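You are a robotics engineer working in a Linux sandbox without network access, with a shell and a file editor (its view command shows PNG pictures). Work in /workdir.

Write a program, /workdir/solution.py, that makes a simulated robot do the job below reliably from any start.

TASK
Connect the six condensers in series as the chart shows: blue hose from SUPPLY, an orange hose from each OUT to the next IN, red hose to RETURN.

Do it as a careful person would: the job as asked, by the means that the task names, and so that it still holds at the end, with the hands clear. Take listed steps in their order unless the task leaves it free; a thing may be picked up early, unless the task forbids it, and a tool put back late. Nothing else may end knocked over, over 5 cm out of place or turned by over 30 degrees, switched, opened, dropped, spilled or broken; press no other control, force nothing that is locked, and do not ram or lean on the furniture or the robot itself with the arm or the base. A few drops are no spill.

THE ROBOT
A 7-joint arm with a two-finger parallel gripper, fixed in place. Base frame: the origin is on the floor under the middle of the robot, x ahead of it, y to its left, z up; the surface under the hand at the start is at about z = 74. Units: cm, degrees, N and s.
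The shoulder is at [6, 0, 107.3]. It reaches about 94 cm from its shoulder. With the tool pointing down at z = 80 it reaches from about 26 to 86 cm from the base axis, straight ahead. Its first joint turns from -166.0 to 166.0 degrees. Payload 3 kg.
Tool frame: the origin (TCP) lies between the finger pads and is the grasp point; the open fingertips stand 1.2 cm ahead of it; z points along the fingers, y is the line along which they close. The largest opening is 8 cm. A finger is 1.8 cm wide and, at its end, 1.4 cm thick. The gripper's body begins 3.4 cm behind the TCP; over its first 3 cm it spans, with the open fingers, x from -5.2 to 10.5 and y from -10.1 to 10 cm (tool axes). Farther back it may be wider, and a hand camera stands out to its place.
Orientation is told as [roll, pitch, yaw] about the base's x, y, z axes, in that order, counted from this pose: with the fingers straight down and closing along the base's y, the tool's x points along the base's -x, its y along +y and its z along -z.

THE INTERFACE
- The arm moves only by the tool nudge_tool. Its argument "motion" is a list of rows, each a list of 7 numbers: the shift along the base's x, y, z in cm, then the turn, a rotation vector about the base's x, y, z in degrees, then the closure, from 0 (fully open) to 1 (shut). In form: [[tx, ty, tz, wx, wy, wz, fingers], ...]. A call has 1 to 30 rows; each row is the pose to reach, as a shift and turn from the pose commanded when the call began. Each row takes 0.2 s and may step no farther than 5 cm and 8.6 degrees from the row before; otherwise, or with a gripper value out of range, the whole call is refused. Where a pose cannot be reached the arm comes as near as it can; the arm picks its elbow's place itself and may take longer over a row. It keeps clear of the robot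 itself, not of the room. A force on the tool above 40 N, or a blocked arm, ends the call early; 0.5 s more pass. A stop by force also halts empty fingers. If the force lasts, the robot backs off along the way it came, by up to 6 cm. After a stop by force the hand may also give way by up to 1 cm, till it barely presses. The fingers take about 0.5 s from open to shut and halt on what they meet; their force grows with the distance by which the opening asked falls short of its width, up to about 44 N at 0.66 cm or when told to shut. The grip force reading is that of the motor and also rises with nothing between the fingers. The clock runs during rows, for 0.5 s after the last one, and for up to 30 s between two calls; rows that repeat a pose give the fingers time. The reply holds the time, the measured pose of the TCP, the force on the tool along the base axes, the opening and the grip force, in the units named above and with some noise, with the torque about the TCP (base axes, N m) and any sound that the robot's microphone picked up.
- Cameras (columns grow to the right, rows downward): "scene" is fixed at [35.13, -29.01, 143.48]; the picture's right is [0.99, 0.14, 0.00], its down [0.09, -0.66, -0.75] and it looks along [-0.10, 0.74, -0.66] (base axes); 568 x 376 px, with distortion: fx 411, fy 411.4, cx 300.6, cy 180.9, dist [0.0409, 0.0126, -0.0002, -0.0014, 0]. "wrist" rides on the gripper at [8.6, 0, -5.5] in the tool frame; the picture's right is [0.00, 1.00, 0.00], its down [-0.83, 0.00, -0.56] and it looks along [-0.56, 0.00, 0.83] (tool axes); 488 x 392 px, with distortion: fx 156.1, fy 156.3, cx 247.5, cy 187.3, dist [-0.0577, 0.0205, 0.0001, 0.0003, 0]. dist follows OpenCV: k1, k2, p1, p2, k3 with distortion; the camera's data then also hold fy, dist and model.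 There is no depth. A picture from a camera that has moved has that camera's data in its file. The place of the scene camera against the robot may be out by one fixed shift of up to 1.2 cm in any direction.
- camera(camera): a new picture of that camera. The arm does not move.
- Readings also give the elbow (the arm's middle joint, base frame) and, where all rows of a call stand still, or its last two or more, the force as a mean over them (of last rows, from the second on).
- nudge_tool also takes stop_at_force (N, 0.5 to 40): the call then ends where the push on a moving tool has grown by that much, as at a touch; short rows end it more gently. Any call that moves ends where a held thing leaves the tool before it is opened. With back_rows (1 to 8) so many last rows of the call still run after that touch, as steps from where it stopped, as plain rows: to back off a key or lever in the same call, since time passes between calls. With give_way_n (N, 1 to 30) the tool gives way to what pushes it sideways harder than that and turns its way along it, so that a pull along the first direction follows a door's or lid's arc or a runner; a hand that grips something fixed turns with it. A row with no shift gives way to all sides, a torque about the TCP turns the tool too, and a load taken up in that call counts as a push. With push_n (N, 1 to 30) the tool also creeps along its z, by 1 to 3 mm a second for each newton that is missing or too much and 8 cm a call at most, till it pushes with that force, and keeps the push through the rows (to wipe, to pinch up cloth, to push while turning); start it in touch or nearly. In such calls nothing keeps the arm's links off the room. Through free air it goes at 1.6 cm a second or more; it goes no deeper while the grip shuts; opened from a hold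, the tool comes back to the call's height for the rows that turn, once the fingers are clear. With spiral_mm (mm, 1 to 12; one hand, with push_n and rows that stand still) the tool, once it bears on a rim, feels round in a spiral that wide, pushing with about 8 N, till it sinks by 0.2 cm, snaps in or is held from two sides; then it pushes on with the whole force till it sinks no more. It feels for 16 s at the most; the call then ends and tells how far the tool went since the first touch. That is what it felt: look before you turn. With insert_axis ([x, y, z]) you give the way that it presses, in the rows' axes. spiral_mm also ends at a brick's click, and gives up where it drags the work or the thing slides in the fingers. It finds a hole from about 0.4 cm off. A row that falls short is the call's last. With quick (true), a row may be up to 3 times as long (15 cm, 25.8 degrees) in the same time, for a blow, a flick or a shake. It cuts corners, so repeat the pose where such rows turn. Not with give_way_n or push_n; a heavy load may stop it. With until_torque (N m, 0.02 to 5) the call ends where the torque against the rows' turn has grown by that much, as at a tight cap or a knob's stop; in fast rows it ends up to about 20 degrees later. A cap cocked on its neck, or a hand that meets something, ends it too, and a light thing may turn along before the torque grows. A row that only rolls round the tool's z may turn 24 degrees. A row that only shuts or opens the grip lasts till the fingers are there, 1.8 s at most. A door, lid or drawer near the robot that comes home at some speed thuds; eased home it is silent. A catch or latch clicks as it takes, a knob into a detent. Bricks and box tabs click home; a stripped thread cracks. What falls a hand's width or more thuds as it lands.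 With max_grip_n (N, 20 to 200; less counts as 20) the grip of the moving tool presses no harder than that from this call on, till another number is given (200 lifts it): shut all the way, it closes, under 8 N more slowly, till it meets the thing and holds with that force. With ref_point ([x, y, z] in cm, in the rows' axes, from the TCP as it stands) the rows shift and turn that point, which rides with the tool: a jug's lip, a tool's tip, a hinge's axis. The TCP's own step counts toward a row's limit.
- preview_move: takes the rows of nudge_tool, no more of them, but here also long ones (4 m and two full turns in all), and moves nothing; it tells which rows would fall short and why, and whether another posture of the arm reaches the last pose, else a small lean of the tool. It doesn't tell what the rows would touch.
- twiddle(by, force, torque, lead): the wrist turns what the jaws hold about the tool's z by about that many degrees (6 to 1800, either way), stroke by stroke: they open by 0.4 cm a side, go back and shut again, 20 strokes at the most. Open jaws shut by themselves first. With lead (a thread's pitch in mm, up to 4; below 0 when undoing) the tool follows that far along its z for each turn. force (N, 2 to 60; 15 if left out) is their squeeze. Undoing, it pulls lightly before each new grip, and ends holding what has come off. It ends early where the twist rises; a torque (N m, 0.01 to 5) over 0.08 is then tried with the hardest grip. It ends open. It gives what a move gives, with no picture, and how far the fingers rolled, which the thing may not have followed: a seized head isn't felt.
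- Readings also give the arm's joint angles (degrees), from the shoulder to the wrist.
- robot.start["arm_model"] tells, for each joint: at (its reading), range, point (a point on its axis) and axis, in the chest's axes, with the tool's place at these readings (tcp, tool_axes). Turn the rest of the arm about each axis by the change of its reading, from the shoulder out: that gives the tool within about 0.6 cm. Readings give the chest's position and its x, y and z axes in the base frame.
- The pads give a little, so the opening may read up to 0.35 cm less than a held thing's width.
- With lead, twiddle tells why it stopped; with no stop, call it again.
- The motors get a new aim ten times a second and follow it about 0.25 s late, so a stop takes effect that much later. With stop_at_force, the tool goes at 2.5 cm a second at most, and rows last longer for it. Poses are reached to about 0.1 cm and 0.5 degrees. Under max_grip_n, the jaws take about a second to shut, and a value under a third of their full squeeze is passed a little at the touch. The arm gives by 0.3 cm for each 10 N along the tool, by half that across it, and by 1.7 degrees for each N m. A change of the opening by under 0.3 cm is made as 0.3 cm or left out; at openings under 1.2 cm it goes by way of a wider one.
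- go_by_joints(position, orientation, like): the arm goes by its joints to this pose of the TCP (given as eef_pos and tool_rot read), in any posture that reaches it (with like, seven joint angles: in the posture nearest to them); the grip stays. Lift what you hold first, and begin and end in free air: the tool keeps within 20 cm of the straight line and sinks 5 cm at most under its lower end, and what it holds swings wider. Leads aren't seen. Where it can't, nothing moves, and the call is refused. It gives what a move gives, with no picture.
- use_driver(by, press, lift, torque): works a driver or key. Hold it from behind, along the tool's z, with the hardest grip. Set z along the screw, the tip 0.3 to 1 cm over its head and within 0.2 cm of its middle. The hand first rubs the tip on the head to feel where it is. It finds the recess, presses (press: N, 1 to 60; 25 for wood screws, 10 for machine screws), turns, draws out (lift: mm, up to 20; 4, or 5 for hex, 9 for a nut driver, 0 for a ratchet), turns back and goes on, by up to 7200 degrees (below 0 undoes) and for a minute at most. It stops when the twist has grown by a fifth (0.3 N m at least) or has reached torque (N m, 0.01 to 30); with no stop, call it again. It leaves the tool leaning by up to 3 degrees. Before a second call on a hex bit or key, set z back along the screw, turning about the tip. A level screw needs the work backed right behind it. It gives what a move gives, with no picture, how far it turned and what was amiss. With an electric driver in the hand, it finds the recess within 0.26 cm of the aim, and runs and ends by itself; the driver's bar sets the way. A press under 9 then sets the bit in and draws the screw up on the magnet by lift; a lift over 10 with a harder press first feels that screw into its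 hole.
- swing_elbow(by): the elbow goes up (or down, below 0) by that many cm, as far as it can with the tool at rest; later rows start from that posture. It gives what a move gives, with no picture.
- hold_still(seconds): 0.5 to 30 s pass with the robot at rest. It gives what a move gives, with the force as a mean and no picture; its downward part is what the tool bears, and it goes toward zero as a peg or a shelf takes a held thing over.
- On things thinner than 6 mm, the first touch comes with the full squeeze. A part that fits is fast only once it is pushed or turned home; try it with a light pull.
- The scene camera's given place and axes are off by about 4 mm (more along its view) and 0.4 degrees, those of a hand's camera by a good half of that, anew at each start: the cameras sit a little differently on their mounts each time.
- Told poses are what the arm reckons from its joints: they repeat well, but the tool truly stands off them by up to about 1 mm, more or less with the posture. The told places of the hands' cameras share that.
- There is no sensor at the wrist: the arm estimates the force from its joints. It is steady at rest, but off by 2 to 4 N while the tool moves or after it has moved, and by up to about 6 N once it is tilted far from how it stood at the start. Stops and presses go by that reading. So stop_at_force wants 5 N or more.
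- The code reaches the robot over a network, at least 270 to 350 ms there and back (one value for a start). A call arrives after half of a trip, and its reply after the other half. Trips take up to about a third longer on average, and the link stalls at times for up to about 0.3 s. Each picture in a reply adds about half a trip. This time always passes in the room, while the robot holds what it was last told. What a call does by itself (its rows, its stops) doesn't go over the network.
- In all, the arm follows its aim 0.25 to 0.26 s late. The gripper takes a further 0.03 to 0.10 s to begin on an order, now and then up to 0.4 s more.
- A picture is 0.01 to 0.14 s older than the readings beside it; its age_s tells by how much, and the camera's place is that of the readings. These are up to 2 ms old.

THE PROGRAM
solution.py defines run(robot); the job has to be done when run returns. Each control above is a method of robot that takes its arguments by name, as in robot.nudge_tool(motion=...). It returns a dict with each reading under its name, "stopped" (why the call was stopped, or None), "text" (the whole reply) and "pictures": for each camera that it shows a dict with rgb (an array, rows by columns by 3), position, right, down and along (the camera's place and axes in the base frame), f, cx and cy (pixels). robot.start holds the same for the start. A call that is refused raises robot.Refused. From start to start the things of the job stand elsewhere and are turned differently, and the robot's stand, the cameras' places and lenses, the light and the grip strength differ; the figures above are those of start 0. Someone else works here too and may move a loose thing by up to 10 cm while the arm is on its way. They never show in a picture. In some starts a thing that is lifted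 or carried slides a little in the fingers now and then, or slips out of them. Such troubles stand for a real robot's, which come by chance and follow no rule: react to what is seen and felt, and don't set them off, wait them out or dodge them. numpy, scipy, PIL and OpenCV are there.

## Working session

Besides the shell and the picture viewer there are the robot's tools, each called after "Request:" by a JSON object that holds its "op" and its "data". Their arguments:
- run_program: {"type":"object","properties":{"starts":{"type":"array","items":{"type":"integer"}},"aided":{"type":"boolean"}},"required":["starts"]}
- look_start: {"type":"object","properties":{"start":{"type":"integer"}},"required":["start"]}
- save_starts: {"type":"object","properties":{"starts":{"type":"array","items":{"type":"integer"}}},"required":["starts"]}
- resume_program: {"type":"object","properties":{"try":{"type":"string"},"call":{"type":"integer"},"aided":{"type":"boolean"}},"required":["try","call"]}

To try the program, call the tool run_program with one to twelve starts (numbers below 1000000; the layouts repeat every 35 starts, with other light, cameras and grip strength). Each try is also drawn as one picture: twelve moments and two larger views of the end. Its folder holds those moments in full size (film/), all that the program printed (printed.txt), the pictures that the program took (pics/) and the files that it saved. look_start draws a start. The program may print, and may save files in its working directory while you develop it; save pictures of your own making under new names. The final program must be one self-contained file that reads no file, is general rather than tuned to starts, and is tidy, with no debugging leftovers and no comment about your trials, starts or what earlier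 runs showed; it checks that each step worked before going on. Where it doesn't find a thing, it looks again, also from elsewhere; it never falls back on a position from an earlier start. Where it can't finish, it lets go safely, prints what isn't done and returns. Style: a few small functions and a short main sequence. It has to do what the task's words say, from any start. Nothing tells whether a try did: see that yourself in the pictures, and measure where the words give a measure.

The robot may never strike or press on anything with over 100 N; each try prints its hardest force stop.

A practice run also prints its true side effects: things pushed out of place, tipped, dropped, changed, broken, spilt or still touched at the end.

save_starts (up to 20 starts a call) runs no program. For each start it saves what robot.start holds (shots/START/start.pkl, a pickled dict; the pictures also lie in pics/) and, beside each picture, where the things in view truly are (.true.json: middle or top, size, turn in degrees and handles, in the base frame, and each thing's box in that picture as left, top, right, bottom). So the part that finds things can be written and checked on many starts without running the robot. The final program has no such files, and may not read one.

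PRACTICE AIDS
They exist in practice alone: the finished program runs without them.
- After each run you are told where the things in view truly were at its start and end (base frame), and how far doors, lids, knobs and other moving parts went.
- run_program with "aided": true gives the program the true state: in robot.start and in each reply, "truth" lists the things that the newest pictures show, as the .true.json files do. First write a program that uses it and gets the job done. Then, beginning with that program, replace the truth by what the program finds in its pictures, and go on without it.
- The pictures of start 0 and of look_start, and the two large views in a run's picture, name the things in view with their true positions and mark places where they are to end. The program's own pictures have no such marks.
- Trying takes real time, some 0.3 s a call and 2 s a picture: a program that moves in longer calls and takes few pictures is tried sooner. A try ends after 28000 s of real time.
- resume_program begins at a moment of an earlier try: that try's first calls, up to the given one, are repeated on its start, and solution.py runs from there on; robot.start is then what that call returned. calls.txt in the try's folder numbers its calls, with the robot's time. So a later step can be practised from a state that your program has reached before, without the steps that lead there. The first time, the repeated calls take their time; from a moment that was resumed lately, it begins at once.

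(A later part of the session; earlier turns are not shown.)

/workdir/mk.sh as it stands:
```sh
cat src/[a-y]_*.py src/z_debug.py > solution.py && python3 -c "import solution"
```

```bash
cd /workdir && cat src/d_plan.py src/z_debug.py; cat sm.py
```

```text
def hand_points(opening):
    """Points on the outside of the hand and wrist, in the tool frame."""
    fingers = [(x, side * (opening / 2 + y), z) for x in (-0.9, 0.9) for side in (-1, 1)
               for y, z in ((0, 1.2), (1.4, 1.2), (1.6, 0), (0, 0), (2.5, -3))]
    body = [(x * side, y, z) for x, z in ((2.6, -3.7), (2.9, -7), (3.2, -10)) for side in (-1, 1) for y in range(-10, 11, 2)]
    box = list(product([-5.2], (-3, 0, 3), (-4.8, -6.5, -8.3)))
    camera = [(x, y, z) for x, z in ((5, -6), (7.1, -6.2), (9.5, -5.2), (11, -7.1), (9, -8.5)) for y in (-1.3, 1.3)]
    wrist = [(r * np.cos(a), r * np.sin(a), z) for r, z in ((4.5, -11), (5, -15), (6, -20), (6, -25)) for a in np.arange(12) * np.pi / 6]
    return np.array(fingers + body + box + camera + wrist)


def room_clearance(points, solids=SOLIDS):
    """Distance from each point to the table and what stands on it, below zero inside."""
    beyond = np.maximum(solids[:, 0] - points[..., None, :], points[..., None, :] - solids[:, 1])
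    return (np.linalg.norm(np.maximum(beyond, 0), axis=-1) + np.minimum(beyond.max(-1), 0)).min(-1)


def hose_balls(hoses, own=None):
    """Hoses and their couplings as rows of x, y, z, radius and how much it matters to touch them."""
    lines = [(*point, 0.3, 0.15 if hose is own else 1) for hose in hoses for point in hose.line]
    ends = [(*(end.centre + along * end.axis), radius, 1) for hose in hoses for end in hose.ends
            for along, radius in ((-1.5, 0.42), (-0.7, 0.65), (0, 0.65), (0.7, 0.65), (1.7, 0.25))]
    return np.reshape(lines + ends, (-1, 5))


def post_balls(ports):
    """Plugged couplings with the stiff start of their hoses, as obstacles."""
    return hose_balls([Hose(post.colour, [post], post.centre + np.outer([2.5, 3.3], UP)) for post in map(seated, ports)])


def crowding(grasp, balls):
    """How deeply the fingers would run into hoses on their way in, or pinch them, plus a little for the hand's body."""
    way = np.arange(0, 3, 0.6)[:, None, None] * grasp.way
    x, y, z = np.moveaxis((balls[:, :3] - grasp.point + way) @ grasp.frame, -1, 0)
    depth = np.minimum.reduce([0.9 - abs(x), 1.2 - z, z + 3.4, grasp.opening / 2 + 1.4 - 0.25 * np.minimum(z - 1.2, 0) - abs(y)]) + balls[:, 3]
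    between = abs(y) + balls[:, 3] < grasp.opening / 2
    depth[1:][between[1:]] = -1
    pressed = (z[0] < -3.4) & (z[0] > -10) & (abs(x[0]) < 3.5) & (abs(y[0]) < 10)
    return (np.clip(depth + 0.15, 0, 1) * balls[:, 4]).max(initial=0) + 0.004 * pressed.sum()


def plan_grasps(target, balls, tilts, back=0.65, rolls=range(-90, 91, 15)):
    """Ways to take a coupling with the fingers at these angles to its axis, best first."""
    own = np.linalg.norm(np.cross(balls[:, :3] - target.centre, target.axis), axis=1) < 0.5
    balls = balls[~(own & (abs((balls[:, :3] - target.centre) @ target.axis + 0.5) < 3))]
    natural = -UP + np.array([0, 0.6, 0]) * abs(target.axis[2])
    first = unit(natural - (natural @ target.axis) * target.axis)
    grasps = []
    for roll, tilt in product(rolls, tilts):
        way = turn(target.axis, roll) @ first
        sin, cos = np.sin(np.radians(tilt)), np.cos(np.radians(tilt))
        z, x = target.axis * cos + way * sin, target.axis * sin - way * cos
        frame, edge = np.c_[x, np.cross(z, x), z], 1.2 * sin + 0.9 * abs(cos)
        for depth in (1.2, 0.9, 0.6):
            point = target.centre - back * target.axis + (depth - edge) * way
            room = room_clearance(point + hand_points(2.6) @ frame.T)
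            if room[:20].min() > -0.3 * (depth < 0.7) + 0.15 * (depth > 0.7) and room[20:].min() > 0.6:
                break
        else:
            continue
        cost = (abs(roll) / 90) ** 2 + 0.2 * (1.2 - depth) + 0.1 * tilts.index(tilt) + 0.3 * ramp(room[20:].min(), 1.5, 0.6)
        cost += ramp(angle(z, -UP), 50, 70) + ramp(abs(np.degrees(np.arctan2(frame[1, 1], -frame[0, 1]))), 40, 140)
        for opening, shift in ((2.6, 0), (2.0, 0), (2.4, -0.35), (2.4, 0.35)):
            grasp = Grasp(0, point + shift * frame[:, 1], frame, way, opening, depth < 0.7)
            grasps.append(grasp._replace(cost=cost + 0.1 * (opening < 2.5) + 4 * crowding(grasp, balls)))
    return sorted(grasps, key=lambda g: g.cost)


def left_end(hose):
    """The coupling that has its partner on its right when its tip points at the robot."""
    if len(hose.ends) == 2 and np.cross(hose.ends[0].axis + hose.ends[1].axis, hose.ends[1].centre - hose.ends[0].centre)[2] < 0:
        return hose.ends[1]
    return hose.ends[0]


def handles(hose, balls):
    """Upright grasps by which the hose could be dragged, best first, each with the place that it takes."""
    places = [(0.3 * (end is not left_end(hose)), end) for end in hose.ends]
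    for k in range(2, len(hose.line) - 2, 2):
        tangent = unit(hose.line[k - 1] - hose.line[k + 1])
        if abs(tangent[2]) < 0.5:
            places.append((0.8 + 0.06 * min(k, len(hose.line) - k), Coupling(hose.colour, hose.line[k] + [0, 0, 0.3], tangent, 0)))
    found = []
    for cost, place in places:
        place = place._replace(axis=place.axis * (-1 if place.axis[1] > 0.5 else 1))
        found += [(grasp._replace(cost=grasp.cost + cost), place) for grasp in plan_grasps(place, balls, [90, 75, 60], 0, (0, -20, 20))[:1]]
    return sorted(found, key=lambda item: item[0].cost)


def free_place(hose, others, avoid=None):
    """The turn about the left coupling and the shift that lay the hose where it is easy to take."""
    end = left_end(hose)
    heading = np.degrees(np.arctan2(end.axis[0], -end.axis[1]))
    shape, taken = (hose_balls([hose])[:, :3] - end.centre) * [1, 1, 0], cKDTree(np.vstack([hose_balls(others)[:, :2], [999, 999]]))
    best = (np.inf,)
    for new, u, n in product(range(-45, 46, 15), np.arange(0, 54, 1.5), (-16.5, -18, -20, -22)):
        spin, goal = turn(UP, new - heading), np.array([u, n, end.centre[2]])
        points = shape @ spin.T + goal
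        cost = 3 * ramp(taken.query(goal[:2])[0], 3.8, 1.5) + 0.12 * ramp(taken.query(points[:, :2])[0], 2.5, 0.5).sum()
        cost += 0.3 * (ramp(points[:, 1], -6, -3) + ramp(points[:, 1], -24, -26) + ramp(abs(points[:, 0] - 26), 33, 36)).sum()
        cost += 0.05 * np.linalg.norm(goal - end.centre) + 0.004 * abs(new - heading) + 0.012 * abs(new) + 0.1 * max(n - end.centre[1], 0)
        cost += 0 if avoid is None else 2 * ramp(np.linalg.norm(goal - avoid), 8, 3)
        best = min(best, (cost, new - heading, *(goal - end.centre)))
    note('free place', f1(best))  # DEBUG
    return turn(UP, best[1]), np.array(best[2:])


import pickle, time
LOG = []
def f1(v, k=2): return np.round(np.asarray(v, float), k).tolist()
def note(*a):
    with open('trace.txt', 'a') as f:
        print('#', *a, file=f)
def trace(arm, goal):
    r = arm.reply; e = np.linalg.norm(arm.at - goal[0]); a = np.degrees(Rotation.from_matrix(arm.frame @ goal[1].T).magnitude())
    force = np.array(r.get("mean force", r["wrist_force"])) @ arm.bench.axes
    with open('trace.txt', 'a') as f:
        print('t', r['time_s'], f1(arm.at), 'e %.2f %.1f' % (e, a), 'F', np.round(force).astype(int).tolist(), 'g', r['finger_gap'], 'q', np.round(r['joint angles']).astype(int).tolist(), r.get('heard') or '', r['stopped'] or '', file=f)
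def keep(arm, shot):
    p = shot['pictures']['wrist']
    LOG.append(dict(position=np.array(p['position']), truth=shot.get('truth'), origin=arm.bench.origin, yaw=arm.bench.yaw, mount=arm.mount, at=arm.at, frame=arm.frame, gap=arm.reply['finger_gap'], t=arm.reply['time_s']))
    pickle.dump(LOG, open('log.pkl', 'wb'))
    note('pic', len(LOG) - 1, 'wall %d' % (time.time() - T0))
    if time.time() - T0 > CAP:
        raise TimeoutError
T0, CAP = time.time(), 2700
_run = run
def run(robot):
    try:
        _run(robot)
    except TimeoutError:
        print('cap')
import sys,re,glob,ast
run=sys.argv[1]
for d in ([f'runs/{run}_start{s}' for s in sys.argv[2:]] or sorted(glob.glob(f'runs/{run}_start*'),key=lambda d:int(d.split('start')[1]))):
    print('==',d.split('start')[1],end=''); pic=0; wall=0; cand=[]; seats=[]
    def flush():
        global cand,seats
        if seats: print(' V%s:%s'%(pic,''.join(seats)),end=''); seats=[]
        if cand: c=max(cand,key=lambda c:c[1]); print(' c(%s|%s)'%(','.join(map(str,c[0])),c[1]),end=''); cand=[]
    for l in open(d+'/trace.txt'):
        if l.startswith('# seat'):
            m=re.match(r'# seat (\d+) (\[.*?\]) (\[.*?\]) (\S+)',l); o=eval(m[2]); s=float(m[4])
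            seats.append('#' if s>.52 and abs(o[2])<.25 and (o[0]**2+o[1]**2)**.5<.3 else '?' if s>.52 else '.'); continue
        if l.startswith('# candidate'):
            m=re.match(r'# candidate (\[.*?\]) (\[.*?\]) (\S+)',l); cand.append((eval(m[1]),float(m[3]))); continue
        if l.startswith(('# found','# pair')): continue
        flush()
        if l.startswith('# pic'): pic=int(l.split()[2]); wall=l.split()[4]
        elif l.startswith('# LINK'): print('\n L%s@%s'%(l.split()[2],wall),end='')
        elif l.startswith('# drag'): print(' D%d'%pic,end='')
        elif l.startswith('# close'): print(' g%d(%s)'%(pic,l.split()[-1]),end='')
        elif l.startswith('# held'): print('H',end='')
        elif l.startswith('# poke'): print('.',end='')
        elif l.startswith('# REPLUG'): print(' R',end='')
        elif l.startswith('# EV'): print(' '+l[5:].strip(),end='')
        elif l.startswith('t '):
            for k,v in (('snap','S'),('pop','!POP'),('thud','!thud'),('limit at 40','!40N'),('blocked','!blk'),('left the','!slip'),('slipped','!slip')):
                if k in l: print(v,end='')
    flush(); print(' END@%s'%wall)
```

```bash
cd /workdir && sh mk.sh && python -c "import ast;ast.parse(open('solution.py').read())" && rm -rf src_017 && cp -r src src_017 && python - <<'E'
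import re
s=open('sm.py').read()
s=s.replace("""m=re.match(r'# seat (\\d+) (\\[.*?\\]) (\\[.*?\\]) (\\S+)',l); o=eval(m[2]); s=float(m[4])
            seats.append('#' if s>.52 and abs(o[2])<.25 and (o[0]**2+o[1]**2)**.5<.3 else '?' if s>.52 else '.'); continue""",
"""m=re.match(r'# seat (\\d+) (\\[.*?\\]) (\\S+) (\\S+)',l); o=eval(m[2]); s=float(m[4])
            seats.append('.' if m[3]=='True' or s>.6 and o[2]>.45 else '#' if s>.5 and sum(x*x for x in o)**.5<.3 else '?'); continue""")
open('sm.py','w').write(s)
E
grep -n seat sm.py
```

```text
4:    print('==',d.split('start')[1],end=''); pic=0; wall=0; cand=[]; seats=[]
6:        global cand,seats
7:        if seats: print(' V%s:%s'%(pic,''.join(seats)),end=''); seats=[]
10:        if l.startswith('# seat'):
11:            m=re.match(r'# seat (\d+) (\[.*?\]) (\S+) (\S+)',l); o=eval(m[2]); s=float(m[4])
12:            seats.append('.' if m[3]=='True' or s>.6 and o[2]>.45 else '#' if s>.5 and sum(x*x for x in o)**.5<.3 else '?'); continue
```

Request:
{"op": "run_program", "data": {"starts": [0,1,2,3,4,5,8,9,12,13,19,21], "aided": true}}

```text
start 0: the program ran to its end; ended at 1277 s after 661 calls; force stops 0; side effects: bank hose orange1 a is still touched; picture: runs/017_start0/film.png
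truly, at the start (base frame, cm): blue hose middle [23.0, 48.5, 74.4]; hose coupling middle [15.0, 46.8, 74.6], turned -29.0 degrees; hose coupling middle [18.8, 44.6, 74.6], turned -29.0 degrees; orange hose middle [10.7, 61.5, 74.4]; hose coupling middle [2.4, 63.6, 74.6], turned -52.0 degrees; hose coupling middle [5.2, 60.1, 74.6], turned -51.0 degrees; orange hose middle [15.9, 55.0, 75.7]; hose coupling middle [9.1, 53.0, 74.7], turned -38.0 degrees; hose coupling middle [12.4, 50.3, 74.7], turned -42.0 degrees; orange hose middle [34.9, 26.7, 74.4]; hose coupling middle [30.3, 19.1, 74.6], turned -18.0 degrees; hose coupling middle [32.2, 18.0, 74.6], turned -29.0 degrees; orange hose middle [29.6, 45.9, 78.6]; hose coupling middle [24.3, 41.1, 74.7], turned -33.0 degrees; hose coupling middle [28.1, 38.8, 74.6], turned -33.0 degrees; orange hose middle [48.7, 16.4, 74.4]
truly, at the end (base frame, cm): blue hose middle [20.9, 61.1, 82.5]; hose coupling middle [16.2, 64.9, 79.8], turned -55.0 degrees; hose coupling middle [19.5, 61.7, 79.9], turned -59.0 degrees; orange hose middle [25.6, 46.4, 90.1]; hose coupling middle [20.8, 51.1, 89.3], turned -56.0 degrees; hose coupling middle [24.3, 47.2, 81.7], turned -52.0 degrees; orange hose middle [21.5, 38.8, 75.6]; hose coupling middle [15.0, 37.1, 74.8], turned -41.0 degrees; hose coupling middle [16.9, 36.4, 74.7], turned -67.0 degrees; orange hose middle [34.9, 26.7, 74.4]; hose coupling middle [30.3, 19.1, 74.6], turned -18.0 degrees; hose coupling middle [32.2, 18.0, 74.6], turned -29.0 degrees; orange hose middle [24.7, 54.8, 86.5]; hose coupling middle [26.9, 54.6, 79.9], turned -116.0 degrees; hose coupling middle [29.5, 52.0, 79.9], turned 153.0 degrees; orange hose middle [23.9, 58.8, 88.8]
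cap

start 1: the program ran to its end; ended at 1363 s after 705 calls; force stops 0; side effects: none; picture: runs/017_start1/film.png
truly, at the start (base frame, cm): blue hose middle [31.6, 49.1, 74.7]; hose coupling middle [25.7, 47.2, 74.6], turned -67.0 degrees; hose coupling middle [27.3, 43.2, 74.6], turned -68.0 degrees; orange hose middle [10.7, 60.4, 74.4]; hose coupling middle [2.9, 55.6, 74.6], turned -45.0 degrees; hose coupling middle [6.0, 52.5, 74.6], turned -45.0 degrees; orange hose middle [21.4, 47.5, 74.4]; hose coupling middle [14.6, 41.3, 74.6], turned -36.0 degrees; hose coupling middle [18.2, 38.7, 74.6], turned -37.0 degrees; orange hose middle [52.5, 28.5, 76.0]; hose coupling middle [49.1, 29.1, 74.6], turned -60.0 degrees; orange hose middle [36.5, 43.4, 74.6]; hose coupling middle [31.3, 40.7, 74.6], turned -40.0 degrees; hose coupling middle [34.8, 38.0, 74.6], turned -38.0 degrees; orange hose middle [54.1, 21.3, 74.6]; red hose middle [48.5, 35.0, 77.9]
truly, at the end (base frame, cm): blue hose middle [28.3, 62.5, 86.1]; hose coupling middle [27.8, 62.8, 79.8], turned -50.0 degrees; hose coupling middle [31.0, 59.5, 79.9], turned -41.0 degrees; orange hose middle [39.8, 51.1, 88.8]; hose coupling middle [38.2, 52.1, 79.9], turned -61.0 degrees; hose coupling middle [40.8, 49.4, 79.9], turned -62.0 degrees; orange hose middle [34.6, 56.5, 88.8]; hose coupling middle [33.3, 57.2, 79.8], turned -58.0 degrees; hose coupling middle [35.9, 54.4, 79.9], turned -57.0 degrees; orange hose middle [43.4, 35.3, 76.0]; hose coupling middle [41.5, 31.6, 74.7], turned 26.0 degrees; hose coupling middle [47.9, 35.2, 74.7], turned 61.0 degrees; orange hose middle [51.2, 36.9, 85.6]; hose coupling middle [50.5, 39.3, 79.8], turned -63.0 degrees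; hose coupling middle [52.5, 34.4, 80.8], turned -66.0 degrees; orange hose middle [44.5, 45.9, 88.7]
cap

start 2: the program ran to its end; ended at 1260 s after 716 calls; force stops 2, the hardest at 43 N; side effects: bank hose orange4 a is still touched; bank hose orange4 is still touched; picture: runs/017_start2/film.png
truly, at the start (base frame, cm): blue hose middle [63.6, 31.2, 77.5]; hose coupling middle [57.0, 35.6, 74.7], turned -104.0 degrees; hose coupling middle [55.8, 31.5, 74.7], turned -106.0 degrees; orange hose middle [55.9, 49.8, 74.4]; hose coupling middle [47.2, 52.9, 74.6], turned -96.0 degrees; hose coupling middle [46.7, 48.6, 74.6], turned -96.0 degrees; orange hose middle [52.0, 35.9, 74.4]; hose coupling middle [44.0, 33.9, 74.6], turned -81.0 degrees; hose coupling middle [44.8, 29.6, 74.6], turned -80.0 degrees; orange hose middle [58.8, 7.5, 74.4]; hose coupling middle [49.9, 9.4, 74.6], turned -73.0 degrees; hose coupling middle [51.1, 5.2, 74.6], turned -73.0 degrees; orange hose middle [63.9, 26.9, 78.1]; hose coupling middle [56.5, 26.2, 74.6], turned -72.0 degrees; hose coupling middle [57.9, 22.0, 74.6], turned -72.0 degrees; orange hose middle [53.8, 0.1, 74.4]
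truly, at the end (base frame, cm): blue hose middle [73.0, 44.4, 87.3]; hose coupling middle [69.6, 41.4, 80.0], turned 84.0 degrees; hose coupling middle [69.8, 46.0, 80.0], turned 109.0 degrees; orange hose middle [55.9, 49.8, 74.4]; hose coupling middle [46.7, 48.6, 74.6], turned -96.0 degrees; orange hose middle [51.6, 35.9, 74.4]; hose coupling middle [43.8, 33.2, 74.7], turned -75.0 degrees; hose coupling middle [44.7, 29.5, 74.7], turned -80.0 degrees; orange hose middle [58.8, 7.5, 74.4]; hose coupling middle [49.9, 9.4, 74.6], turned -73.0 degrees; hose coupling middle [51.1, 5.2, 74.7], turned -73.0 degrees; orange hose middle [64.7, 37.5, 88.4]; hose coupling middle [67.8, 31.4, 85.7], turned -164.0 degrees; hose coupling middle [63.8, 36.6, 79.1], turned 157.0 degrees; orange hose middle [53.8, 0.1, 74.4]; hose coupling middle [44.6, 0.7, 74.6], turned -80.0 degrees
cap

start 3: the program ran to its end; ended at 1273 s after 716 calls; force stops 0; side effects: none; picture: runs/017_start3/film.png
truly, at the start (base frame, cm): blue hose middle [29.7, 55.2, 74.4]; hose coupling middle [22.4, 52.3, 74.6], turned -49.0 degrees; hose coupling middle [25.3, 49.0, 74.6], turned -50.0 degrees; orange hose middle [16.7, 69.1, 74.4]; hose coupling middle [9.4, 63.5, 74.6], turned -38.0 degrees; hose coupling middle [12.8, 60.7, 74.6], turned -39.0 degrees; orange hose middle [20.7, 58.9, 74.4]; hose coupling middle [13.1, 53.7, 74.6], turned -42.0 degrees; hose coupling middle [16.3, 50.8, 74.6], turned -42.0 degrees; orange hose middle [42.0, 33.6, 74.4]; hose coupling middle [36.0, 26.6, 74.6], turned -26.0 degrees; hose coupling middle [39.9, 24.6, 74.6], turned -27.0 degrees; orange hose middle [34.1, 45.2, 74.4]; hose coupling middle [26.3, 40.3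, 74.6], turned -44.0 degrees; hose coupling middle [29.5, 37.2, 74.6], turned -44.0 degrees; orange hose middle [61.2, 27.4, 74.4]
truly, at the end (base frame, cm): orange hose middle [49.5, 47.5, 88.8]; hose coupling middle [47.9, 48.5, 79.8], turned -53.0 degrees; hose coupling middle [50.7, 45.9, 79.8], turned -54.0 degrees; orange hose middle [44.6, 52.6, 88.8]; hose coupling middle [42.8, 53.3, 79.8], turned -45.0 degrees; hose coupling middle [45.6, 50.7, 79.9], turned -41.0 degrees; orange hose middle [54.5, 42.8, 88.8]; hose coupling middle [53.0, 43.7, 79.8], turned -47.0 degrees; hose coupling middle [55.8, 41.2, 79.9], turned -42.0 degrees; red hose middle [58.1, 36.3, 87.9]; hose coupling middle [58.1, 39.0, 79.8], turned -83.0 degrees; hose coupling middle [61.6, 35.8, 79.9], turned -51.0 degrees; condenser bank middle [46.7, 54.7, 81.1], turned -43.0 degrees; hose chart middle [67.3, 63.6, 93.8], turned -47.0 degrees; spent amber cartridge middle [79.2, 14.1, 78.2], turned -45.0 degrees
cap

start 4: the program ran to its end; ended at 1249 s after 696 calls; force stops 0; side effects: bank hose orange3 b is still touched; picture: runs/017_start4/film.png
truly, at the start (base frame, cm): blue hose middle [58.3, 14.6, 74.4]; hose coupling middle [49.1, 15.5, 74.6], turned -81.0 degrees; hose coupling middle [49.8, 11.2, 74.6], turned -82.0 degrees; orange hose middle [69.4, 21.9, 76.7]; hose coupling middle [66.6, 30.2, 74.6], turned -127.0 degrees; hose coupling middle [64.1, 27.0, 74.7], turned -128.0 degrees; orange hose middle [59.2, 25.6, 74.4]; hose coupling middle [50.6, 29.9, 74.6], turned -89.0 degrees; hose coupling middle [50.7, 25.5, 74.6], turned -89.0 degrees; orange hose middle [68.6, -15.5, 74.7]; hose coupling middle [64.6, -10.3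, 74.6], turned -106.0 degrees; hose coupling middle [63.4, -14.6, 74.6], turned -106.0 degrees; orange hose middle [68.5, 6.7, 76.4]; hose coupling middle [61.6, 8.3, 74.6], turned -84.0 degrees; hose coupling middle [62.0, 3.8, 74.7], turned -84.0 degrees; orange hose middle [64.1, -27.3, 74.4]
truly, at the end (base frame, cm): blue hose middle [74.5, 22.7, 88.8]; hose coupling middle [74.2, 25.1, 79.8], turned -104.0 degrees; hose coupling middle [74.3, 20.4, 79.9], turned -105.0 degrees; orange hose middle [77.3, 13.5, 87.2]; hose coupling middle [74.3, 13.5, 79.9], turned -20.0 degrees; hose coupling middle [74.4, 17.2, 79.8], turned 7.0 degrees; orange hose middle [74.7, -7.9, 88.2]; hose coupling middle [74.7, -3.8, 79.8], turned -105.0 degrees; hose coupling middle [74.8, -7.5, 79.9], turned -101.0 degrees; orange hose middle [75.1, -14.0, 87.6]; hose coupling middle [74.8, -10.8, 79.8], turned -94.0 degrees; hose coupling middle [75.0, -14.6, 83.8], turned -95.0 degrees; orange hose middle [72.9, 2.6, 85.4]; hose coupling middle [74.6, 3.3, 79.9], turned -102.0 degrees; hose coupling middle [74.6, -0.6, 79.8], turned -118.0 degrees; orange hose middle [75.0, 8.5, 88.9]
cap

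start 5: the program ran to its end; ended at 1118 s after 588 calls; force stops 0; side effects: none; picture: runs/017_start5/film.png
truly, at the start (base frame, cm): blue hose middle [57.3, 31.3, 74.4]; hose coupling middle [48.9, 35.1, 74.6], turned -100.0 degrees; hose coupling middle [48.1, 30.8, 74.6], turned -100.0 degrees; orange hose middle [54.1, 53.0, 74.4]; hose coupling middle [45.0, 52.0, 74.6], turned -70.0 degrees; hose coupling middle [46.5, 47.8, 74.6], turned -70.0 degrees; orange hose middle [61.7, 43.1, 75.2]; hose coupling middle [56.0, 45.5, 74.6], turned -76.0 degrees; hose coupling middle [56.9, 41.3, 74.6], turned -77.0 degrees; orange hose middle [56.1, 7.3, 74.4]; hose coupling middle [47.0, 8.7, 74.6], turned -85.0 degrees; hose coupling middle [47.4, 4.3, 74.6], turned -85.0 degrees; orange hose middle [60.5, 12.0, 76.5]; hose coupling middle [53.3, 15.0, 74.7], turned -96.0 degrees; hose coupling middle [52.8, 10.6, 74.7], turned -95.0 degrees; orange hose middle [53.5, -2.7, 74.4]
truly, at the end (base frame, cm): blue hose middle [67.4, 45.6, 88.8]; hose coupling middle [67.2, 48.1, 79.8], turned -104.0 degrees; hose coupling middle [67.3, 43.4, 79.8], turned -108.0 degrees; orange hose middle [68.3, 24.2, 88.5]; hose coupling middle [67.9, 22.5, 79.9], turned -116.0 degrees; hose coupling middle [67.8, 26.1, 79.9], turned -88.0 degrees; orange hose middle [66.4, 9.5, 83.2]; hose coupling middle [68.2, 12.1, 79.8], turned -132.0 degrees; hose coupling middle [69.8, 8.6, 79.9], turned -124.0 degrees; orange hose middle [67.8, 38.3, 88.8]; hose coupling middle [67.4, 40.2, 79.8], turned -99.0 degrees; hose coupling middle [67.5, 36.4, 79.9], turned -99.0 degrees; orange hose middle [66.0, 19.5, 82.7]; hose coupling middle [68.2,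 19.1, 79.9], turned -131.0 degrees; hose coupling middle [68.1, 15.5, 79.9], turned -109.0 degrees; orange hose middle [68.0, 31.3, 88.8]
cap

start 8: the program ran to its end; ended at 1296 s after 646 calls; force stops 0; side effects: none; picture: runs/017_start8/film.png
truly, at the start (base frame, cm): blue hose middle [68.5, 23.7, 74.4]; hose coupling middle [59.5, 25.5, 74.6], turned -87.0 degrees; hose coupling middle [59.7, 21.1, 74.6], turned -87.0 degrees; orange hose middle [64.4, 37.1, 74.4]; hose coupling middle [57.6, 42.0, 74.6], turned -127.0 degrees; hose coupling middle [54.9, 38.5, 74.6], turned -127.0 degrees; orange hose middle [72.7, 31.1, 75.8]; hose coupling middle [69.3, 33.5, 74.6], turned -102.0 degrees; hose coupling middle [68.3, 29.3, 74.6], turned -102.0 degrees; orange hose middle [71.8, -2.7, 74.4]; hose coupling middle [65.7, 1.0, 74.6], turned -102.0 degrees; hose coupling middle [64.8, -3.2, 74.6], turned -103.0 degrees; orange hose middle [71.1, 13.3, 76.5]; hose coupling middle [62.8, 16.5, 74.6], turned -94.0 degrees; hose coupling middle [62.5, 12.1, 74.6], turned -94.0 degrees; orange hose middle [72.2, -14.4, 74.7]
truly, at the end (base frame, cm): blue hose middle [79.7, 32.9, 88.8]; orange hose middle [80.1, 28.0, 88.2]; orange hose middle [64.0, 1.8, 75.8]; hose coupling middle [60.0, 3.4, 74.7], turned -89.0 degrees; hose coupling middle [60.2, -1.4, 74.7], turned -84.0 degrees; orange hose middle [79.5, 11.4, 86.6]; orange hose middle [77.0, 18.5, 88.2]; orange hose middle [72.2, -14.4, 74.7]; hose coupling middle [67.2, -10.7, 74.6], turned -88.0 degrees; hose coupling middle [67.5, -15.0, 74.6], turned -86.0 degrees; red hose middle [65.3, 12.4, 74.4]; hose coupling middle [56.2, 12.7, 74.7], turned -77.0 degrees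; hose coupling middle [57.1, 8.3, 74.7], turned -78.0 degrees; condenser bank middle [82.8, 11.5, 81.1], turned -91.0 degrees; hose chart middle [102.8, 14.0, 93.8], turned -90.0 degrees
cap

start 9: the program ran to its end; ended at 1358 s after 677 calls; force stops 0; side effects: none; picture: runs/017_start9/film.png
truly, at the start (base frame, cm): blue hose middle [32.1, 56.4, 74.4]; hose coupling middle [23.8, 52.4, 74.6], turned -50.0 degrees; hose coupling middle [26.6, 49.0, 74.6], turned -50.0 degrees; orange hose middle [18.6, 69.0, 74.4]; hose coupling middle [10.2, 65.2, 74.6], turned -52.0 degrees; hose coupling middle [12.9, 61.7, 74.6], turned -52.0 degrees; orange hose middle [29.9, 64.5, 74.4]; hose coupling middle [27.3, 65.4, 74.7], turned -82.0 degrees; hose coupling middle [27.9, 61.0, 74.6], turned -81.0 degrees; orange hose middle [52.0, 39.4, 74.4]; hose coupling middle [43.9, 35.6, 74.6], turned -53.0 degrees; hose coupling middle [46.5, 32.1, 74.6], turned -53.0 degrees; orange hose middle [41.2, 56.8, 78.0]; hose coupling middle [38.0, 50.6, 74.7], turned -19.0 degrees; hose coupling middle [42.0, 49.1, 74.6], turned -21.0 degrees; orange hose middle [62.2, 32.1, 74.4]
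truly, at the end (base frame, cm): blue hose middle [34.8, 73.1, 88.0]; hose coupling middle [30.7, 72.9, 79.9], turned -60.0 degrees; hose coupling middle [34.1, 69.6, 79.8], turned -51.0 degrees; orange hose middle [48.6, 57.1, 88.8]; hose coupling middle [46.8, 58.0, 79.9], turned -52.0 degrees; hose coupling middle [49.6, 55.4, 79.8], turned -54.0 degrees; orange hose middle [24.0, 59.5, 74.4]; hose coupling middle [21.2, 59.6, 74.7], turned -58.0 degrees; hose coupling middle [26.0, 55.2, 74.6], turned -25.0 degrees; orange hose middle [38.9, 69.2, 87.6]; hose coupling middle [36.5, 67.5, 79.8], turned -57.0 degrees; hose coupling middle [39.3, 64.9, 79.8], turned -53.0 degrees; orange hose middle [38.7, 73.0, 78.5]; hose coupling middle [41.5, 69.9, 76.7], turned 35.0 degrees; orange hose middle [44.2, 60.6, 88.6]; hose coupling middle [41.6, 62.8, 79.8], turned -54.0 degrees
cap

start 12: the program ran to its end; ended at 1463 s after 688 calls; force stops 0; side effects: none; picture: runs/017_start12/film.png
truly, at the start (base frame, cm): blue hose middle [48.7, 39.9, 74.6]; hose coupling middle [44.0, 34.6, 74.6], turned -23.0 degrees; hose coupling middle [47.8, 32.8, 74.6], turned -25.0 degrees; orange hose middle [36.3, 45.0, 74.4]; hose coupling middle [27.0, 44.9, 74.6], turned -75.0 degrees; hose coupling middle [28.2, 40.5, 74.6], turned -75.0 degrees; orange hose middle [42.7, 45.3, 76.6]; hose coupling middle [34.2, 43.4, 74.6], turned -59.0 degrees; hose coupling middle [36.6, 39.5, 74.6], turned -59.0 degrees; orange hose middle [67.2, 18.9, 74.4]; hose coupling middle [59.5, 17.6, 74.6], turned -65.0 degrees; hose coupling middle [61.2, 13.7, 74.6], turned -66.0 degrees; orange hose middle [52.1, 31.6, 74.4]; hose coupling middle [43.7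, 27.2, 74.6], turned -32.0 degrees; hose coupling middle [47.4, 24.9, 74.6], turned -32.0 degrees; orange hose middle [73.8, 11.5, 74.7]
truly, at the end (base frame, cm): blue hose middle [49.3, 50.9, 85.6]; hose coupling middle [46.8, 52.0, 80.1], turned -77.0 degrees; orange hose middle [36.4, 44.5, 74.4]; hose coupling middle [27.1, 44.9, 74.7], turned -78.0 degrees; hose coupling middle [28.2, 40.5, 74.7], turned -79.0 degrees; orange hose middle [49.9, 50.2, 81.0]; hose coupling middle [57.9, 51.1, 77.0], turned 176.0 degrees; hose coupling middle [56.8, 49.5, 77.1], turned 177.0 degrees; orange hose middle [67.2, 18.9, 74.4]; hose coupling middle [59.5, 17.6, 74.6], turned -65.0 degrees; hose coupling middle [61.2, 13.7, 74.6], turned -66.0 degrees; orange hose middle [52.2, 31.4, 74.4]; hose coupling middle [44.6, 26.1, 74.7], turned -26.0 degrees; hose coupling middle [47.4, 24.9, 74.7], turned -32.0 degrees; orange hose middle [73.8, 11.5, 74.7]; hose coupling middle [70.1, 11.4, 74.6], turned -68.0 degrees
cap

start 13: the program ran to its end; ended at 1381 s after 688 calls; force stops 0; side effects: none; picture: runs/017_start13/film.png
truly, at the start (base frame, cm): blue hose middle [30.7, 57.8, 74.4]; hose coupling middle [24.1, 56.2, 74.6], turned -38.0 degrees; hose coupling middle [27.3, 53.5, 74.6], turned -39.0 degrees; orange hose middle [16.2, 65.6, 74.4]; hose coupling middle [7.6, 62.1, 74.6], turned -54.0 degrees; hose coupling middle [10.2, 58.6, 74.6], turned -54.0 degrees; orange hose middle [21.8, 55.4, 74.4]; hose coupling middle [17.5, 48.9, 74.6], turned -43.0 degrees; hose coupling middle [20.7, 45.9, 74.6], turned -42.0 degrees; orange hose middle [51.5, 32.0, 74.4]; hose coupling middle [42.3, 31.3, 74.6], turned -71.0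 degrees; hose coupling middle [43.7, 27.1, 74.6], turned -72.0 degrees; orange hose middle [36.6, 51.9, 75.5]; hose coupling middle [33.9, 50.0, 74.8], turned -23.0 degrees; hose coupling middle [37.8, 48.4, 74.6], turned -21.0 degrees; orange hose middle [59.0, 33.8, 77.6]
truly, at the end (base frame, cm): blue hose middle [29.0, 69.0, 85.2]; hose coupling middle [25.3, 71.7, 79.8], turned -54.0 degrees; hose coupling middle [28.7, 68.5, 79.9], turned -50.0 degrees; orange hose middle [42.5, 55.5, 88.8]; hose coupling middle [41.0, 56.5, 79.8], turned -54.0 degrees; hose coupling middle [43.7, 53.9, 79.9], turned -56.0 degrees; orange hose middle [29.8, 67.6, 87.4]; hose coupling middle [30.9, 66.2, 79.8], turned -53.0 degrees; hose coupling middle [33.6, 63.6, 79.8], turned -53.0 degrees; orange hose middle [37.6, 60.3, 88.8]; hose coupling middle [36.0, 61.4, 79.8], turned -54.0 degrees; hose coupling middle [38.7, 58.7, 79.8], turned -55.0 degrees; orange hose middle [46.9, 50.4, 82.0]; hose coupling middle [46.1, 51.6, 79.9], turned -71.0 degrees; hose coupling middle [50.3, 50.7, 79.9], turned -38.0 degrees; orange hose middle [58.4, 34.5, 77.3]
cap

start 19: the program ran to its end; ended at 1279 s after 662 calls; force stops 1, the hardest at 40 N; side effects: none; picture: runs/017_start19/film.png
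truly, at the start (base frame, cm): blue hose middle [19.3, 57.0, 74.7]; hose coupling middle [10.4, 57.4, 74.6], turned -77.0 degrees; hose coupling middle [10.6, 53.9, 74.7], turned -82.0 degrees; orange hose middle [9.5, 78.0, 74.4]; hose coupling middle [0.4, 79.9, 74.6], turned -61.0 degrees; hose coupling middle [2.5, 76.1, 74.6], turned -61.0 degrees; orange hose middle [15.9, 70.7, 76.3]; hose coupling middle [8.7, 66.1, 74.7], turned -47.0 degrees; hose coupling middle [11.8, 62.8, 74.7], turned -47.0 degrees; orange hose middle [44.2, 42.8, 76.4]; hose coupling middle [35.5, 41.4, 74.6], turned -66.0 degrees; hose coupling middle [37.3, 37.4, 74.6], turned -66.0 degrees; orange hose middle [18.3, 61.1, 75.3]; hose coupling middle [19.1, 51.9, 74.8], turned 21.0 degrees; hose coupling middle [24.1, 53.7, 74.7], turned 24.0 degrees; orange hose middle [53.1, 35.0, 74.4]
truly, at the end (base frame, cm): blue hose middle [19.1, 79.1, 88.5]; hose coupling middle [20.3, 78.0, 79.9], turned -103.0 degrees; hose coupling middle [17.0, 81.1, 79.9], turned -100.0 degrees; orange hose middle [32.5, 66.6, 83.9]; hose coupling middle [27.6, 70.7, 79.8], turned -53.0 degrees; hose coupling middle [30.2, 68.1, 79.9], turned -50.0 degrees; orange hose middle [21.9, 73.7, 88.1]; hose coupling middle [22.6, 75.7, 79.8], turned -52.0 degrees; hose coupling middle [25.3, 73.0, 79.9], turned -39.0 degrees; orange hose middle [44.5, 39.3, 75.6]; hose coupling middle [34.4, 39.8, 74.7], turned -74.0 degrees; hose coupling middle [40.1, 30.2, 74.7], turned -43.0 degrees; orange hose middle [32.6, 64.6, 88.5]; hose coupling middle [35.2, 63.2, 79.8], turned 160.0 degrees; hose coupling middle [32.6, 68.4, 80.0], turned 164.0 degrees; orange hose middle [35.3, 62.8, 87.3]
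cap

start 21: the program ran to its end; ended at 1301 s after 678 calls; force stops 0; side effects: none; picture: runs/017_start21/film.png
truly, at the start (base frame, cm): blue hose middle [33.2, 56.6, 77.8]; hose coupling middle [26.7, 52.4, 74.6], turned -44.0 degrees; hose coupling middle [29.8, 49.3, 74.6], turned -44.0 degrees; orange hose middle [9.1, 68.2, 74.4]; hose coupling middle [0.2, 66.6, 74.6], turned -68.0 degrees; hose coupling middle [1.1, 64.3, 74.6], turned -77.0 degrees; orange hose middle [17.7, 57.6, 74.8]; hose coupling middle [9.7, 54.1, 74.8], turned 103.0 degrees; hose coupling middle [10.6, 52.5, 74.7], turned 136.0 degrees; orange hose middle [51.6, 39.6, 77.8]; hose coupling middle [43.6, 39.3, 74.6], turned -64.0 degrees; hose coupling middle [45.5, 35.4, 74.7], turned -65.0 degrees; orange hose middle [29.3, 48.7, 74.4]; hose coupling middle [21.9, 43.2, 74.6], turned -40.0 degrees; hose coupling middle [25.3, 40.4, 74.6], turned -40.0 degrees; orange hose middle [58.6, 34.4, 74.7]
truly, at the end (base frame, cm): blue hose middle [20.5, 72.5, 85.3]; hose coupling middle [22.5, 74.0, 79.9], turned -95.0 degrees; hose coupling middle [26.0, 70.8, 79.9], turned -61.0 degrees; orange hose middle [35.2, 63.0, 88.8]; hose coupling middle [33.4, 63.8, 79.9], turned -53.0 degrees; hose coupling middle [36.1, 61.2, 79.9], turned -53.0 degrees; orange hose middle [40.1, 58.0, 88.8]; hose coupling middle [38.4, 58.9, 79.8], turned -59.0 degrees; hose coupling middle [41.2, 56.3, 79.8], turned -60.0 degrees; orange hose middle [29.4, 45.0, 76.3]; hose coupling middle [33.4, 37.4, 75.3], turned 102.0 degrees; hose coupling middle [34.2, 39.6, 74.7], turned 0.0 degrees; orange hose middle [29.8, 67.6, 88.8]; hose coupling middle [28.3, 68.6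, 79.8], turned -55.0 degrees; hose coupling middle [31.0, 66.0, 79.9], turned -58.0 degrees; orange hose middle [32.3, 45.9, 75.7]
cap
```

```bash
cd /workdir && python sm.py 017
```

```text
== 0
 L0@120 D12 g19(0.77)H.S c(5.7,-1.1,1.9|0.81) g27(0.86)H.S
 L2@547 D34 g41(0.87)H.S c(5.6,-1.1,2.0|0.7) g49(0.57)H.S
 L4@957 D56 D62 D68 g75(0.85)H. g86(0.86)H.... g97(0.87)H!blk.S c(-1.0,-0.1,3.1|0.59) g107(0.53) R c(4.3,-1.8,1.0|0.62) g118(0.74)H R c(1.2,-5.9,-2.9|0.78) g131(0.74)H.S
 L6@2401 D138 D144 g151(0.86)H END@2701
== 1
 L0@122 D12 g19(0.77)H.S c(4.2,-0.1,2.0|0.81) g27(0.86)H.S
 L2@535 g35(0.86)H.S c(4.9,-0.3,2.0|0.7) g43(0.61)H.S
 L4@799 D50 g57(0.85)H.S c(5.6,-0.1,2.0|0.69) g65(0.67)H.S
 L6@1116 D72 g79(0.86)H.S c(5.6,-0.8,2.0|0.63) g87(0.68)H.S
 L8@1422 D94 D100 g107(0.62)H.S c(0.6,-5.5,-1.8|0.8) R c(0.0,-5.2,-2.8|0.8) R c(1.0,-4.7,-2.8|0.83) g125(0.44)!POP!thud V135:.######## lost[8] D141 D147 D153 g160(0.86)H.S c(4.8,-4.8,-4.0|0.75) g168(0.57) c(4.9,-4.8,-4.1|0.74) RH!POP.S END@2702
== 2
 L0@119 D12 g19(0.82)H.S c(-1.6,2.1,1.9|0.68) c(-1.6,2.0,1.9|0.69) g32(0.81)!40N c(0.7,2.1,1.7|0.67) g38(0.37) RH!POP.S RH!POP.S RH!POP.S RH!POP.S RH!POP.S RH!POP.S RH!POP.S RH!POP.S RH!POP.S RH!POP.S RH!POP.S RH!POP.S RH!POP.S c(4.3,2.6,1.1|0.77) g117(0.87)H.S
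 L2@2173 D124 g131(0.87)H.S R!thudH!POP.S RH!POP END@2743
== 3
 L0@120 g13(0.8)H.S c(4.0,-0.1,2.0|0.81) g21(0.89)H.S
 L2@378 g29(0.87)H.S c(5.8,-0.7,2.0|0.69) g37(0.6)H.S
 L4@701 g45(0.87)H.S c(5.5,-0.6,2.0|0.67) g53(0.57)H.S
 L6@943 D60 D66 g73(0.87)H.S c(5.8,0.7,2.0|0.77) g81(0.68)H.S
 L8@1337 D88 D94 g101(0.87)H.S c(5.6,-0.5,2.0|0.73) g109(0.73)H.S
 L10@1816 D116 g123(0.87)H.S c(5.8,-0.2,2.0|0.66) g131(0.76)H c(3.8,-0.1,2.0|0.71) g138(0.75)H.S
 L12@2190 g146(0.82)H.S c(5.0,-3.0,2.0|0.87) g154(0.85)H.S V169:#.############ lost[12]
 L12@2570 c(-4.8,-0.1,1.0|0.86) g175(0.82)H!POP.S END@2735
== 4
 L0@123 D12 g19(0.76)H.S c(5.6,-1.2,2.0|0.76) g27(0.84)H.S
 L2@538 g35(0.86)H.S c(5.8,-2.0,1.6|0.58) g43(0.54)H.S
 L4@817 g51(0.85)H.S c(5.8,-0.5,2.0|0.68) g59(0.6)H.S
 L6@1059 D66 g73(0.87)H.S c(5.7,1.5,1.9|0.7) g81(0.68) c(5.9,2.0,1.7|0.67) g87(0.39) c(6.0,1.9,1.8|0.67) g93(0.59) RH!POP.S c(6.2,-0.7,1.9|0.71) g100(0.61) c(6.8,-0.9,1.8|0.7) g106(0.64) c(7.0,-0.4,1.8|0.67) g112(0.64) RH!POP.S c(7.8,-2.3,1.9|0.66) g119(0.57)H.S
 L8@2061 D126 g133(0.86)H.S c(6.4,-10.1,-4.1|0.89) g141(0.58)H.S
 L10@2374 D148 g155(0.86)H.S c(5.2,-0.6,2.0|0.65) g163(0.53)H END@2718
== 5
 L0@121 D12 g19(0.77)H.S c(5.7,-0.9,2.0|0.77) g27(0.85)H.S
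 L2@546 g35(0.87)H.S c(5.8,-0.6,2.1|0.74) g43(0.64)H.S
 L4@846 g51(0.87)H.S c(5.6,-0.6,2.0|0.74) g59(0.61)H.S
 L6@1104 D66 g73(0.85)H.S c(2.0,-0.8,1.6|0.69) g81(0.82)H.S
 L8@1450 D88 g95(0.86)H.S c(5.5,-1.5,2.0|0.68) g103(0.67)H.S
 L10@1898 D110 g117(0.86)H.S c(-4.8,-7.6,7.7|0.76) RH!POP.............S END@2711
== 8
 L0@120 g13(0.76)H.S c(5.8,-0.1,2.0|0.77) g21(0.85)H.S
 L2@412 g29(0.85)H..S c(-1.7,-11.0,-4.1|0.89) g39(0.67)H...S
 L4@839 D46 g53(0.85)H..S c(-8.7,-11.0,-4.0|0.88) g61(0.59)H. c(-8.7,-11.0,-4.0|0.88) g70(0.68)H...S
 L6@1474 D79 D85 g92(0.86)H.S c(4.0,-0.5,2.1|0.68) g100(0.65)H.S
 L8@1943 D107 D113 g120(0.85)HH. g132(0.86)HH. END@2710
== 9
 L0@138 g13(0.77)H.S c(5.7,-0.6,2.0|0.75) g21(0.83)H.S
 L2@402 D28 D34 g41(0.86)H.S c(-1.9,-10.5,-4.1|0.92) R c(-1.9,-10.5,-4.2|0.92) R c(-1.9,-10.5,-4.1|0.92) R c(-1.9,-10.5,-4.1|0.92) R c(-1.9,-10.5,-4.1|0.92) RH!POP!slip g76(0.85)H.S c(-1.9,-10.5,-4.2|0.92) g84(0.72)H.S
 L4@1426 g92(0.85)H.S c(-8.9,-10.5,-4.1|0.91) g100(0.6)H.S
 L6@1763 D107 D113 g120(0.86)H.S c(6.1,-0.2,2.0|0.66) g128(0.63)H.S
 L8@2147 D135 D141 D147 D153 D159 D165 END@2704
== 12
 L0@120 D12 D18 D24 D30 g37(0.79)H.S RH!POP.S RH!POP.S RH!POP.S RH!POP.S R R RH!slip END@2700
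== 13
 L0@121 D12 g19(0.8)H.S c(5.0,-0.7,2.0|0.82) g27(0.87)H.S
 L2@507 g35(0.86)H.S c(4.8,-2.0,2.0|0.71) g43(0.71)H.S
 L4@798 g51(0.87)H.S c(12.9,-10.2,-4.0|0.84) g59(0.66)H.S
 L6@1062 D66 D72 g79(0.86)H.S c(5.9,-10.2,-4.0|0.89) g87(0.68)H.S
 L8@1468 D94 g101(0.87)H.S RH!POP.S R R R R R R R R R R R END@2742
== 19
 L0@139 D12 D18 g25(0.81)H.S c(-1.3,1.5,1.9|0.66) c(-1.3,1.5,1.9|0.66) c(-1.3,1.6,1.9|0.65) RH!POP.S c(-0.3,1.9,1.9|0.59) c(-0.3,2.0,1.9|0.61) c(-0.3,1.9,1.9|0.59) RH!POP.S c(0.3,2.4,1.9|0.66) g65(0.61) c(1.7,-0.8,1.5|0.84) g71(0.79)H.S
 L2@1126 g79(0.87)H.S c(4.1,-2.4,2.1|0.77) g87(0.72)H.S
 L4@1399 D94 D100 D106 g113(0.86)H.S c(7.3,-2.0,1.8|0.78) g121(0.76)H.S
 L6@2015 g129(0.88)H..!40N D139 g146(0.87)H.S c(3.9,-0.1,1.9|0.79) g154(0.66)H..S
 L8@2539 D161 END@2704
== 21
 L0@116 D12 g19(0.75)H...S c(4.0,-3.4,1.2|0.76) g27(0.82)H. RH!POP.S RH!POP.S c(0.3,-4.5,-3.0|0.8) g48(0.82)H........S
 L2@1214 g58(0.86)H.S c(5.2,-0.8,2.0|0.59) g66(0.52)H.S
 L4@1496 D73 g80(0.85)H.S c(5.6,-0.3,2.0|0.68) g88(0.54)H.S
 L6@1920 D95 g102(0.85)H.S c(5.3,-1.0,2.0|0.65) g110(0.62)H.S
 L8@2219 D117 D123 D129 D135 D141 D147 END@2700
```

```bash
cd /workdir && cat pv.sh sv.py off.py; ls runs/017_start12 runs/017_start12/pics | head -30
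```

```text
# usage: pv.sh run start picfrom picto  - trace between pictures
sed -e 's/ q \[[^]]*\]//; s/, /,/g; s/np.float64//g; s/stopped in row \([0-9]*\): the force on the tool changed.*/STOP/' runs/$1_start$2/trace.txt | awk -v a=$3 -v b=$4 '/^# pic/{p=$3; if(p>=a&&p<=b)print "pic",p; next} p>=a&&p<=b' | grep -v "${SKIP:-^# found\|^# pair\|^# candidate}" | cut -c1-${W:-120}
from off import *
ims=[]
for a in sys.argv[2:]:
    s,i=a.split('/')
    L,bench,view=getrun(f'runs/{sys.argv[1]}_start{s}')
    im=view(int(i)).picture['rgb'][:330].copy(); cv2.putText(im,a,(3,14),0,.5,(255,255,0),1); ims.append(im[::-1,::-1] if 0 else im)
save('v/a.png',grid(ims,3))
import sys,pickle,glob,os,time
from lib import load,save,grid
for f in sorted(glob.glob('src/[a-y]_*.py')): exec(open(f).read())
def trace(*a): pass
def keep(*a): pass
def note(*a): pass
def f1(v, k=2): return np.round(np.asarray(v, float), k).tolist()
def getrun(d,idx=None):
    L=pickle.load(open(d+'/log.pkl','rb'))
    fs=sorted(glob.glob(d+'/pics/*wrist.png'),key=lambda f:int(os.path.basename(f).split('_')[0]))
    fs=fs[-len(L):] if len(fs)>len(L) else fs
    bench=Bench(L[-1]['origin'],L[-1]['yaw']); mount=L[-1]['mount']
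    def view(i):
        b0=Bench(L[i]['origin'],L[i]['yaw'])
        v=View(load(fs[i]),bench,mount)
        v.hide_hand(bench.from_base(b0.to_base(L[i]['at'])),bench.axes.T@b0.axes@L[i]['frame'],L[i]['gap']) if hasattr(v,'hide_hand') else None
        return v
    return L,bench,view
def truths(L,bench,idx):
    out=[]
    for i in idx:
        col=None
        for t in L[i]['truth'] or []:
            if t['name']!='hose coupling': col=t['name'].split()[0]; continue
            c=bench.from_base(t['centre']); h=np.radians(t['yaw']-90); ti=np.radians(t['tilt'])
            d=np.array([np.cos(h)*np.sin(ti),np.sin(h)*np.sin(ti),np.cos(ti)])@bench.axes
            out=[o for o in out if np.linalg.norm(o[1]-c)>.5]+[(col,c,d)]
    return out
runs/017_start12:
calls.txt
film
film.png
log.pkl
pics
printed.txt
solution.py
trace.txt

runs/017_start12/pics:
000_scene.json
000_scene.png
000_wrist.json
000_wrist.png
009_wrist.json
009_wrist.png
012_wrist.json
012_wrist.png
014_wrist.json
014_wrist.png
017_wrist.json
017_wrist.png
019_wrist.json
019_wrist.png
022_wrist.json
022_wrist.png
024_wrist.json
024_wrist.png
028_wrist.json
```

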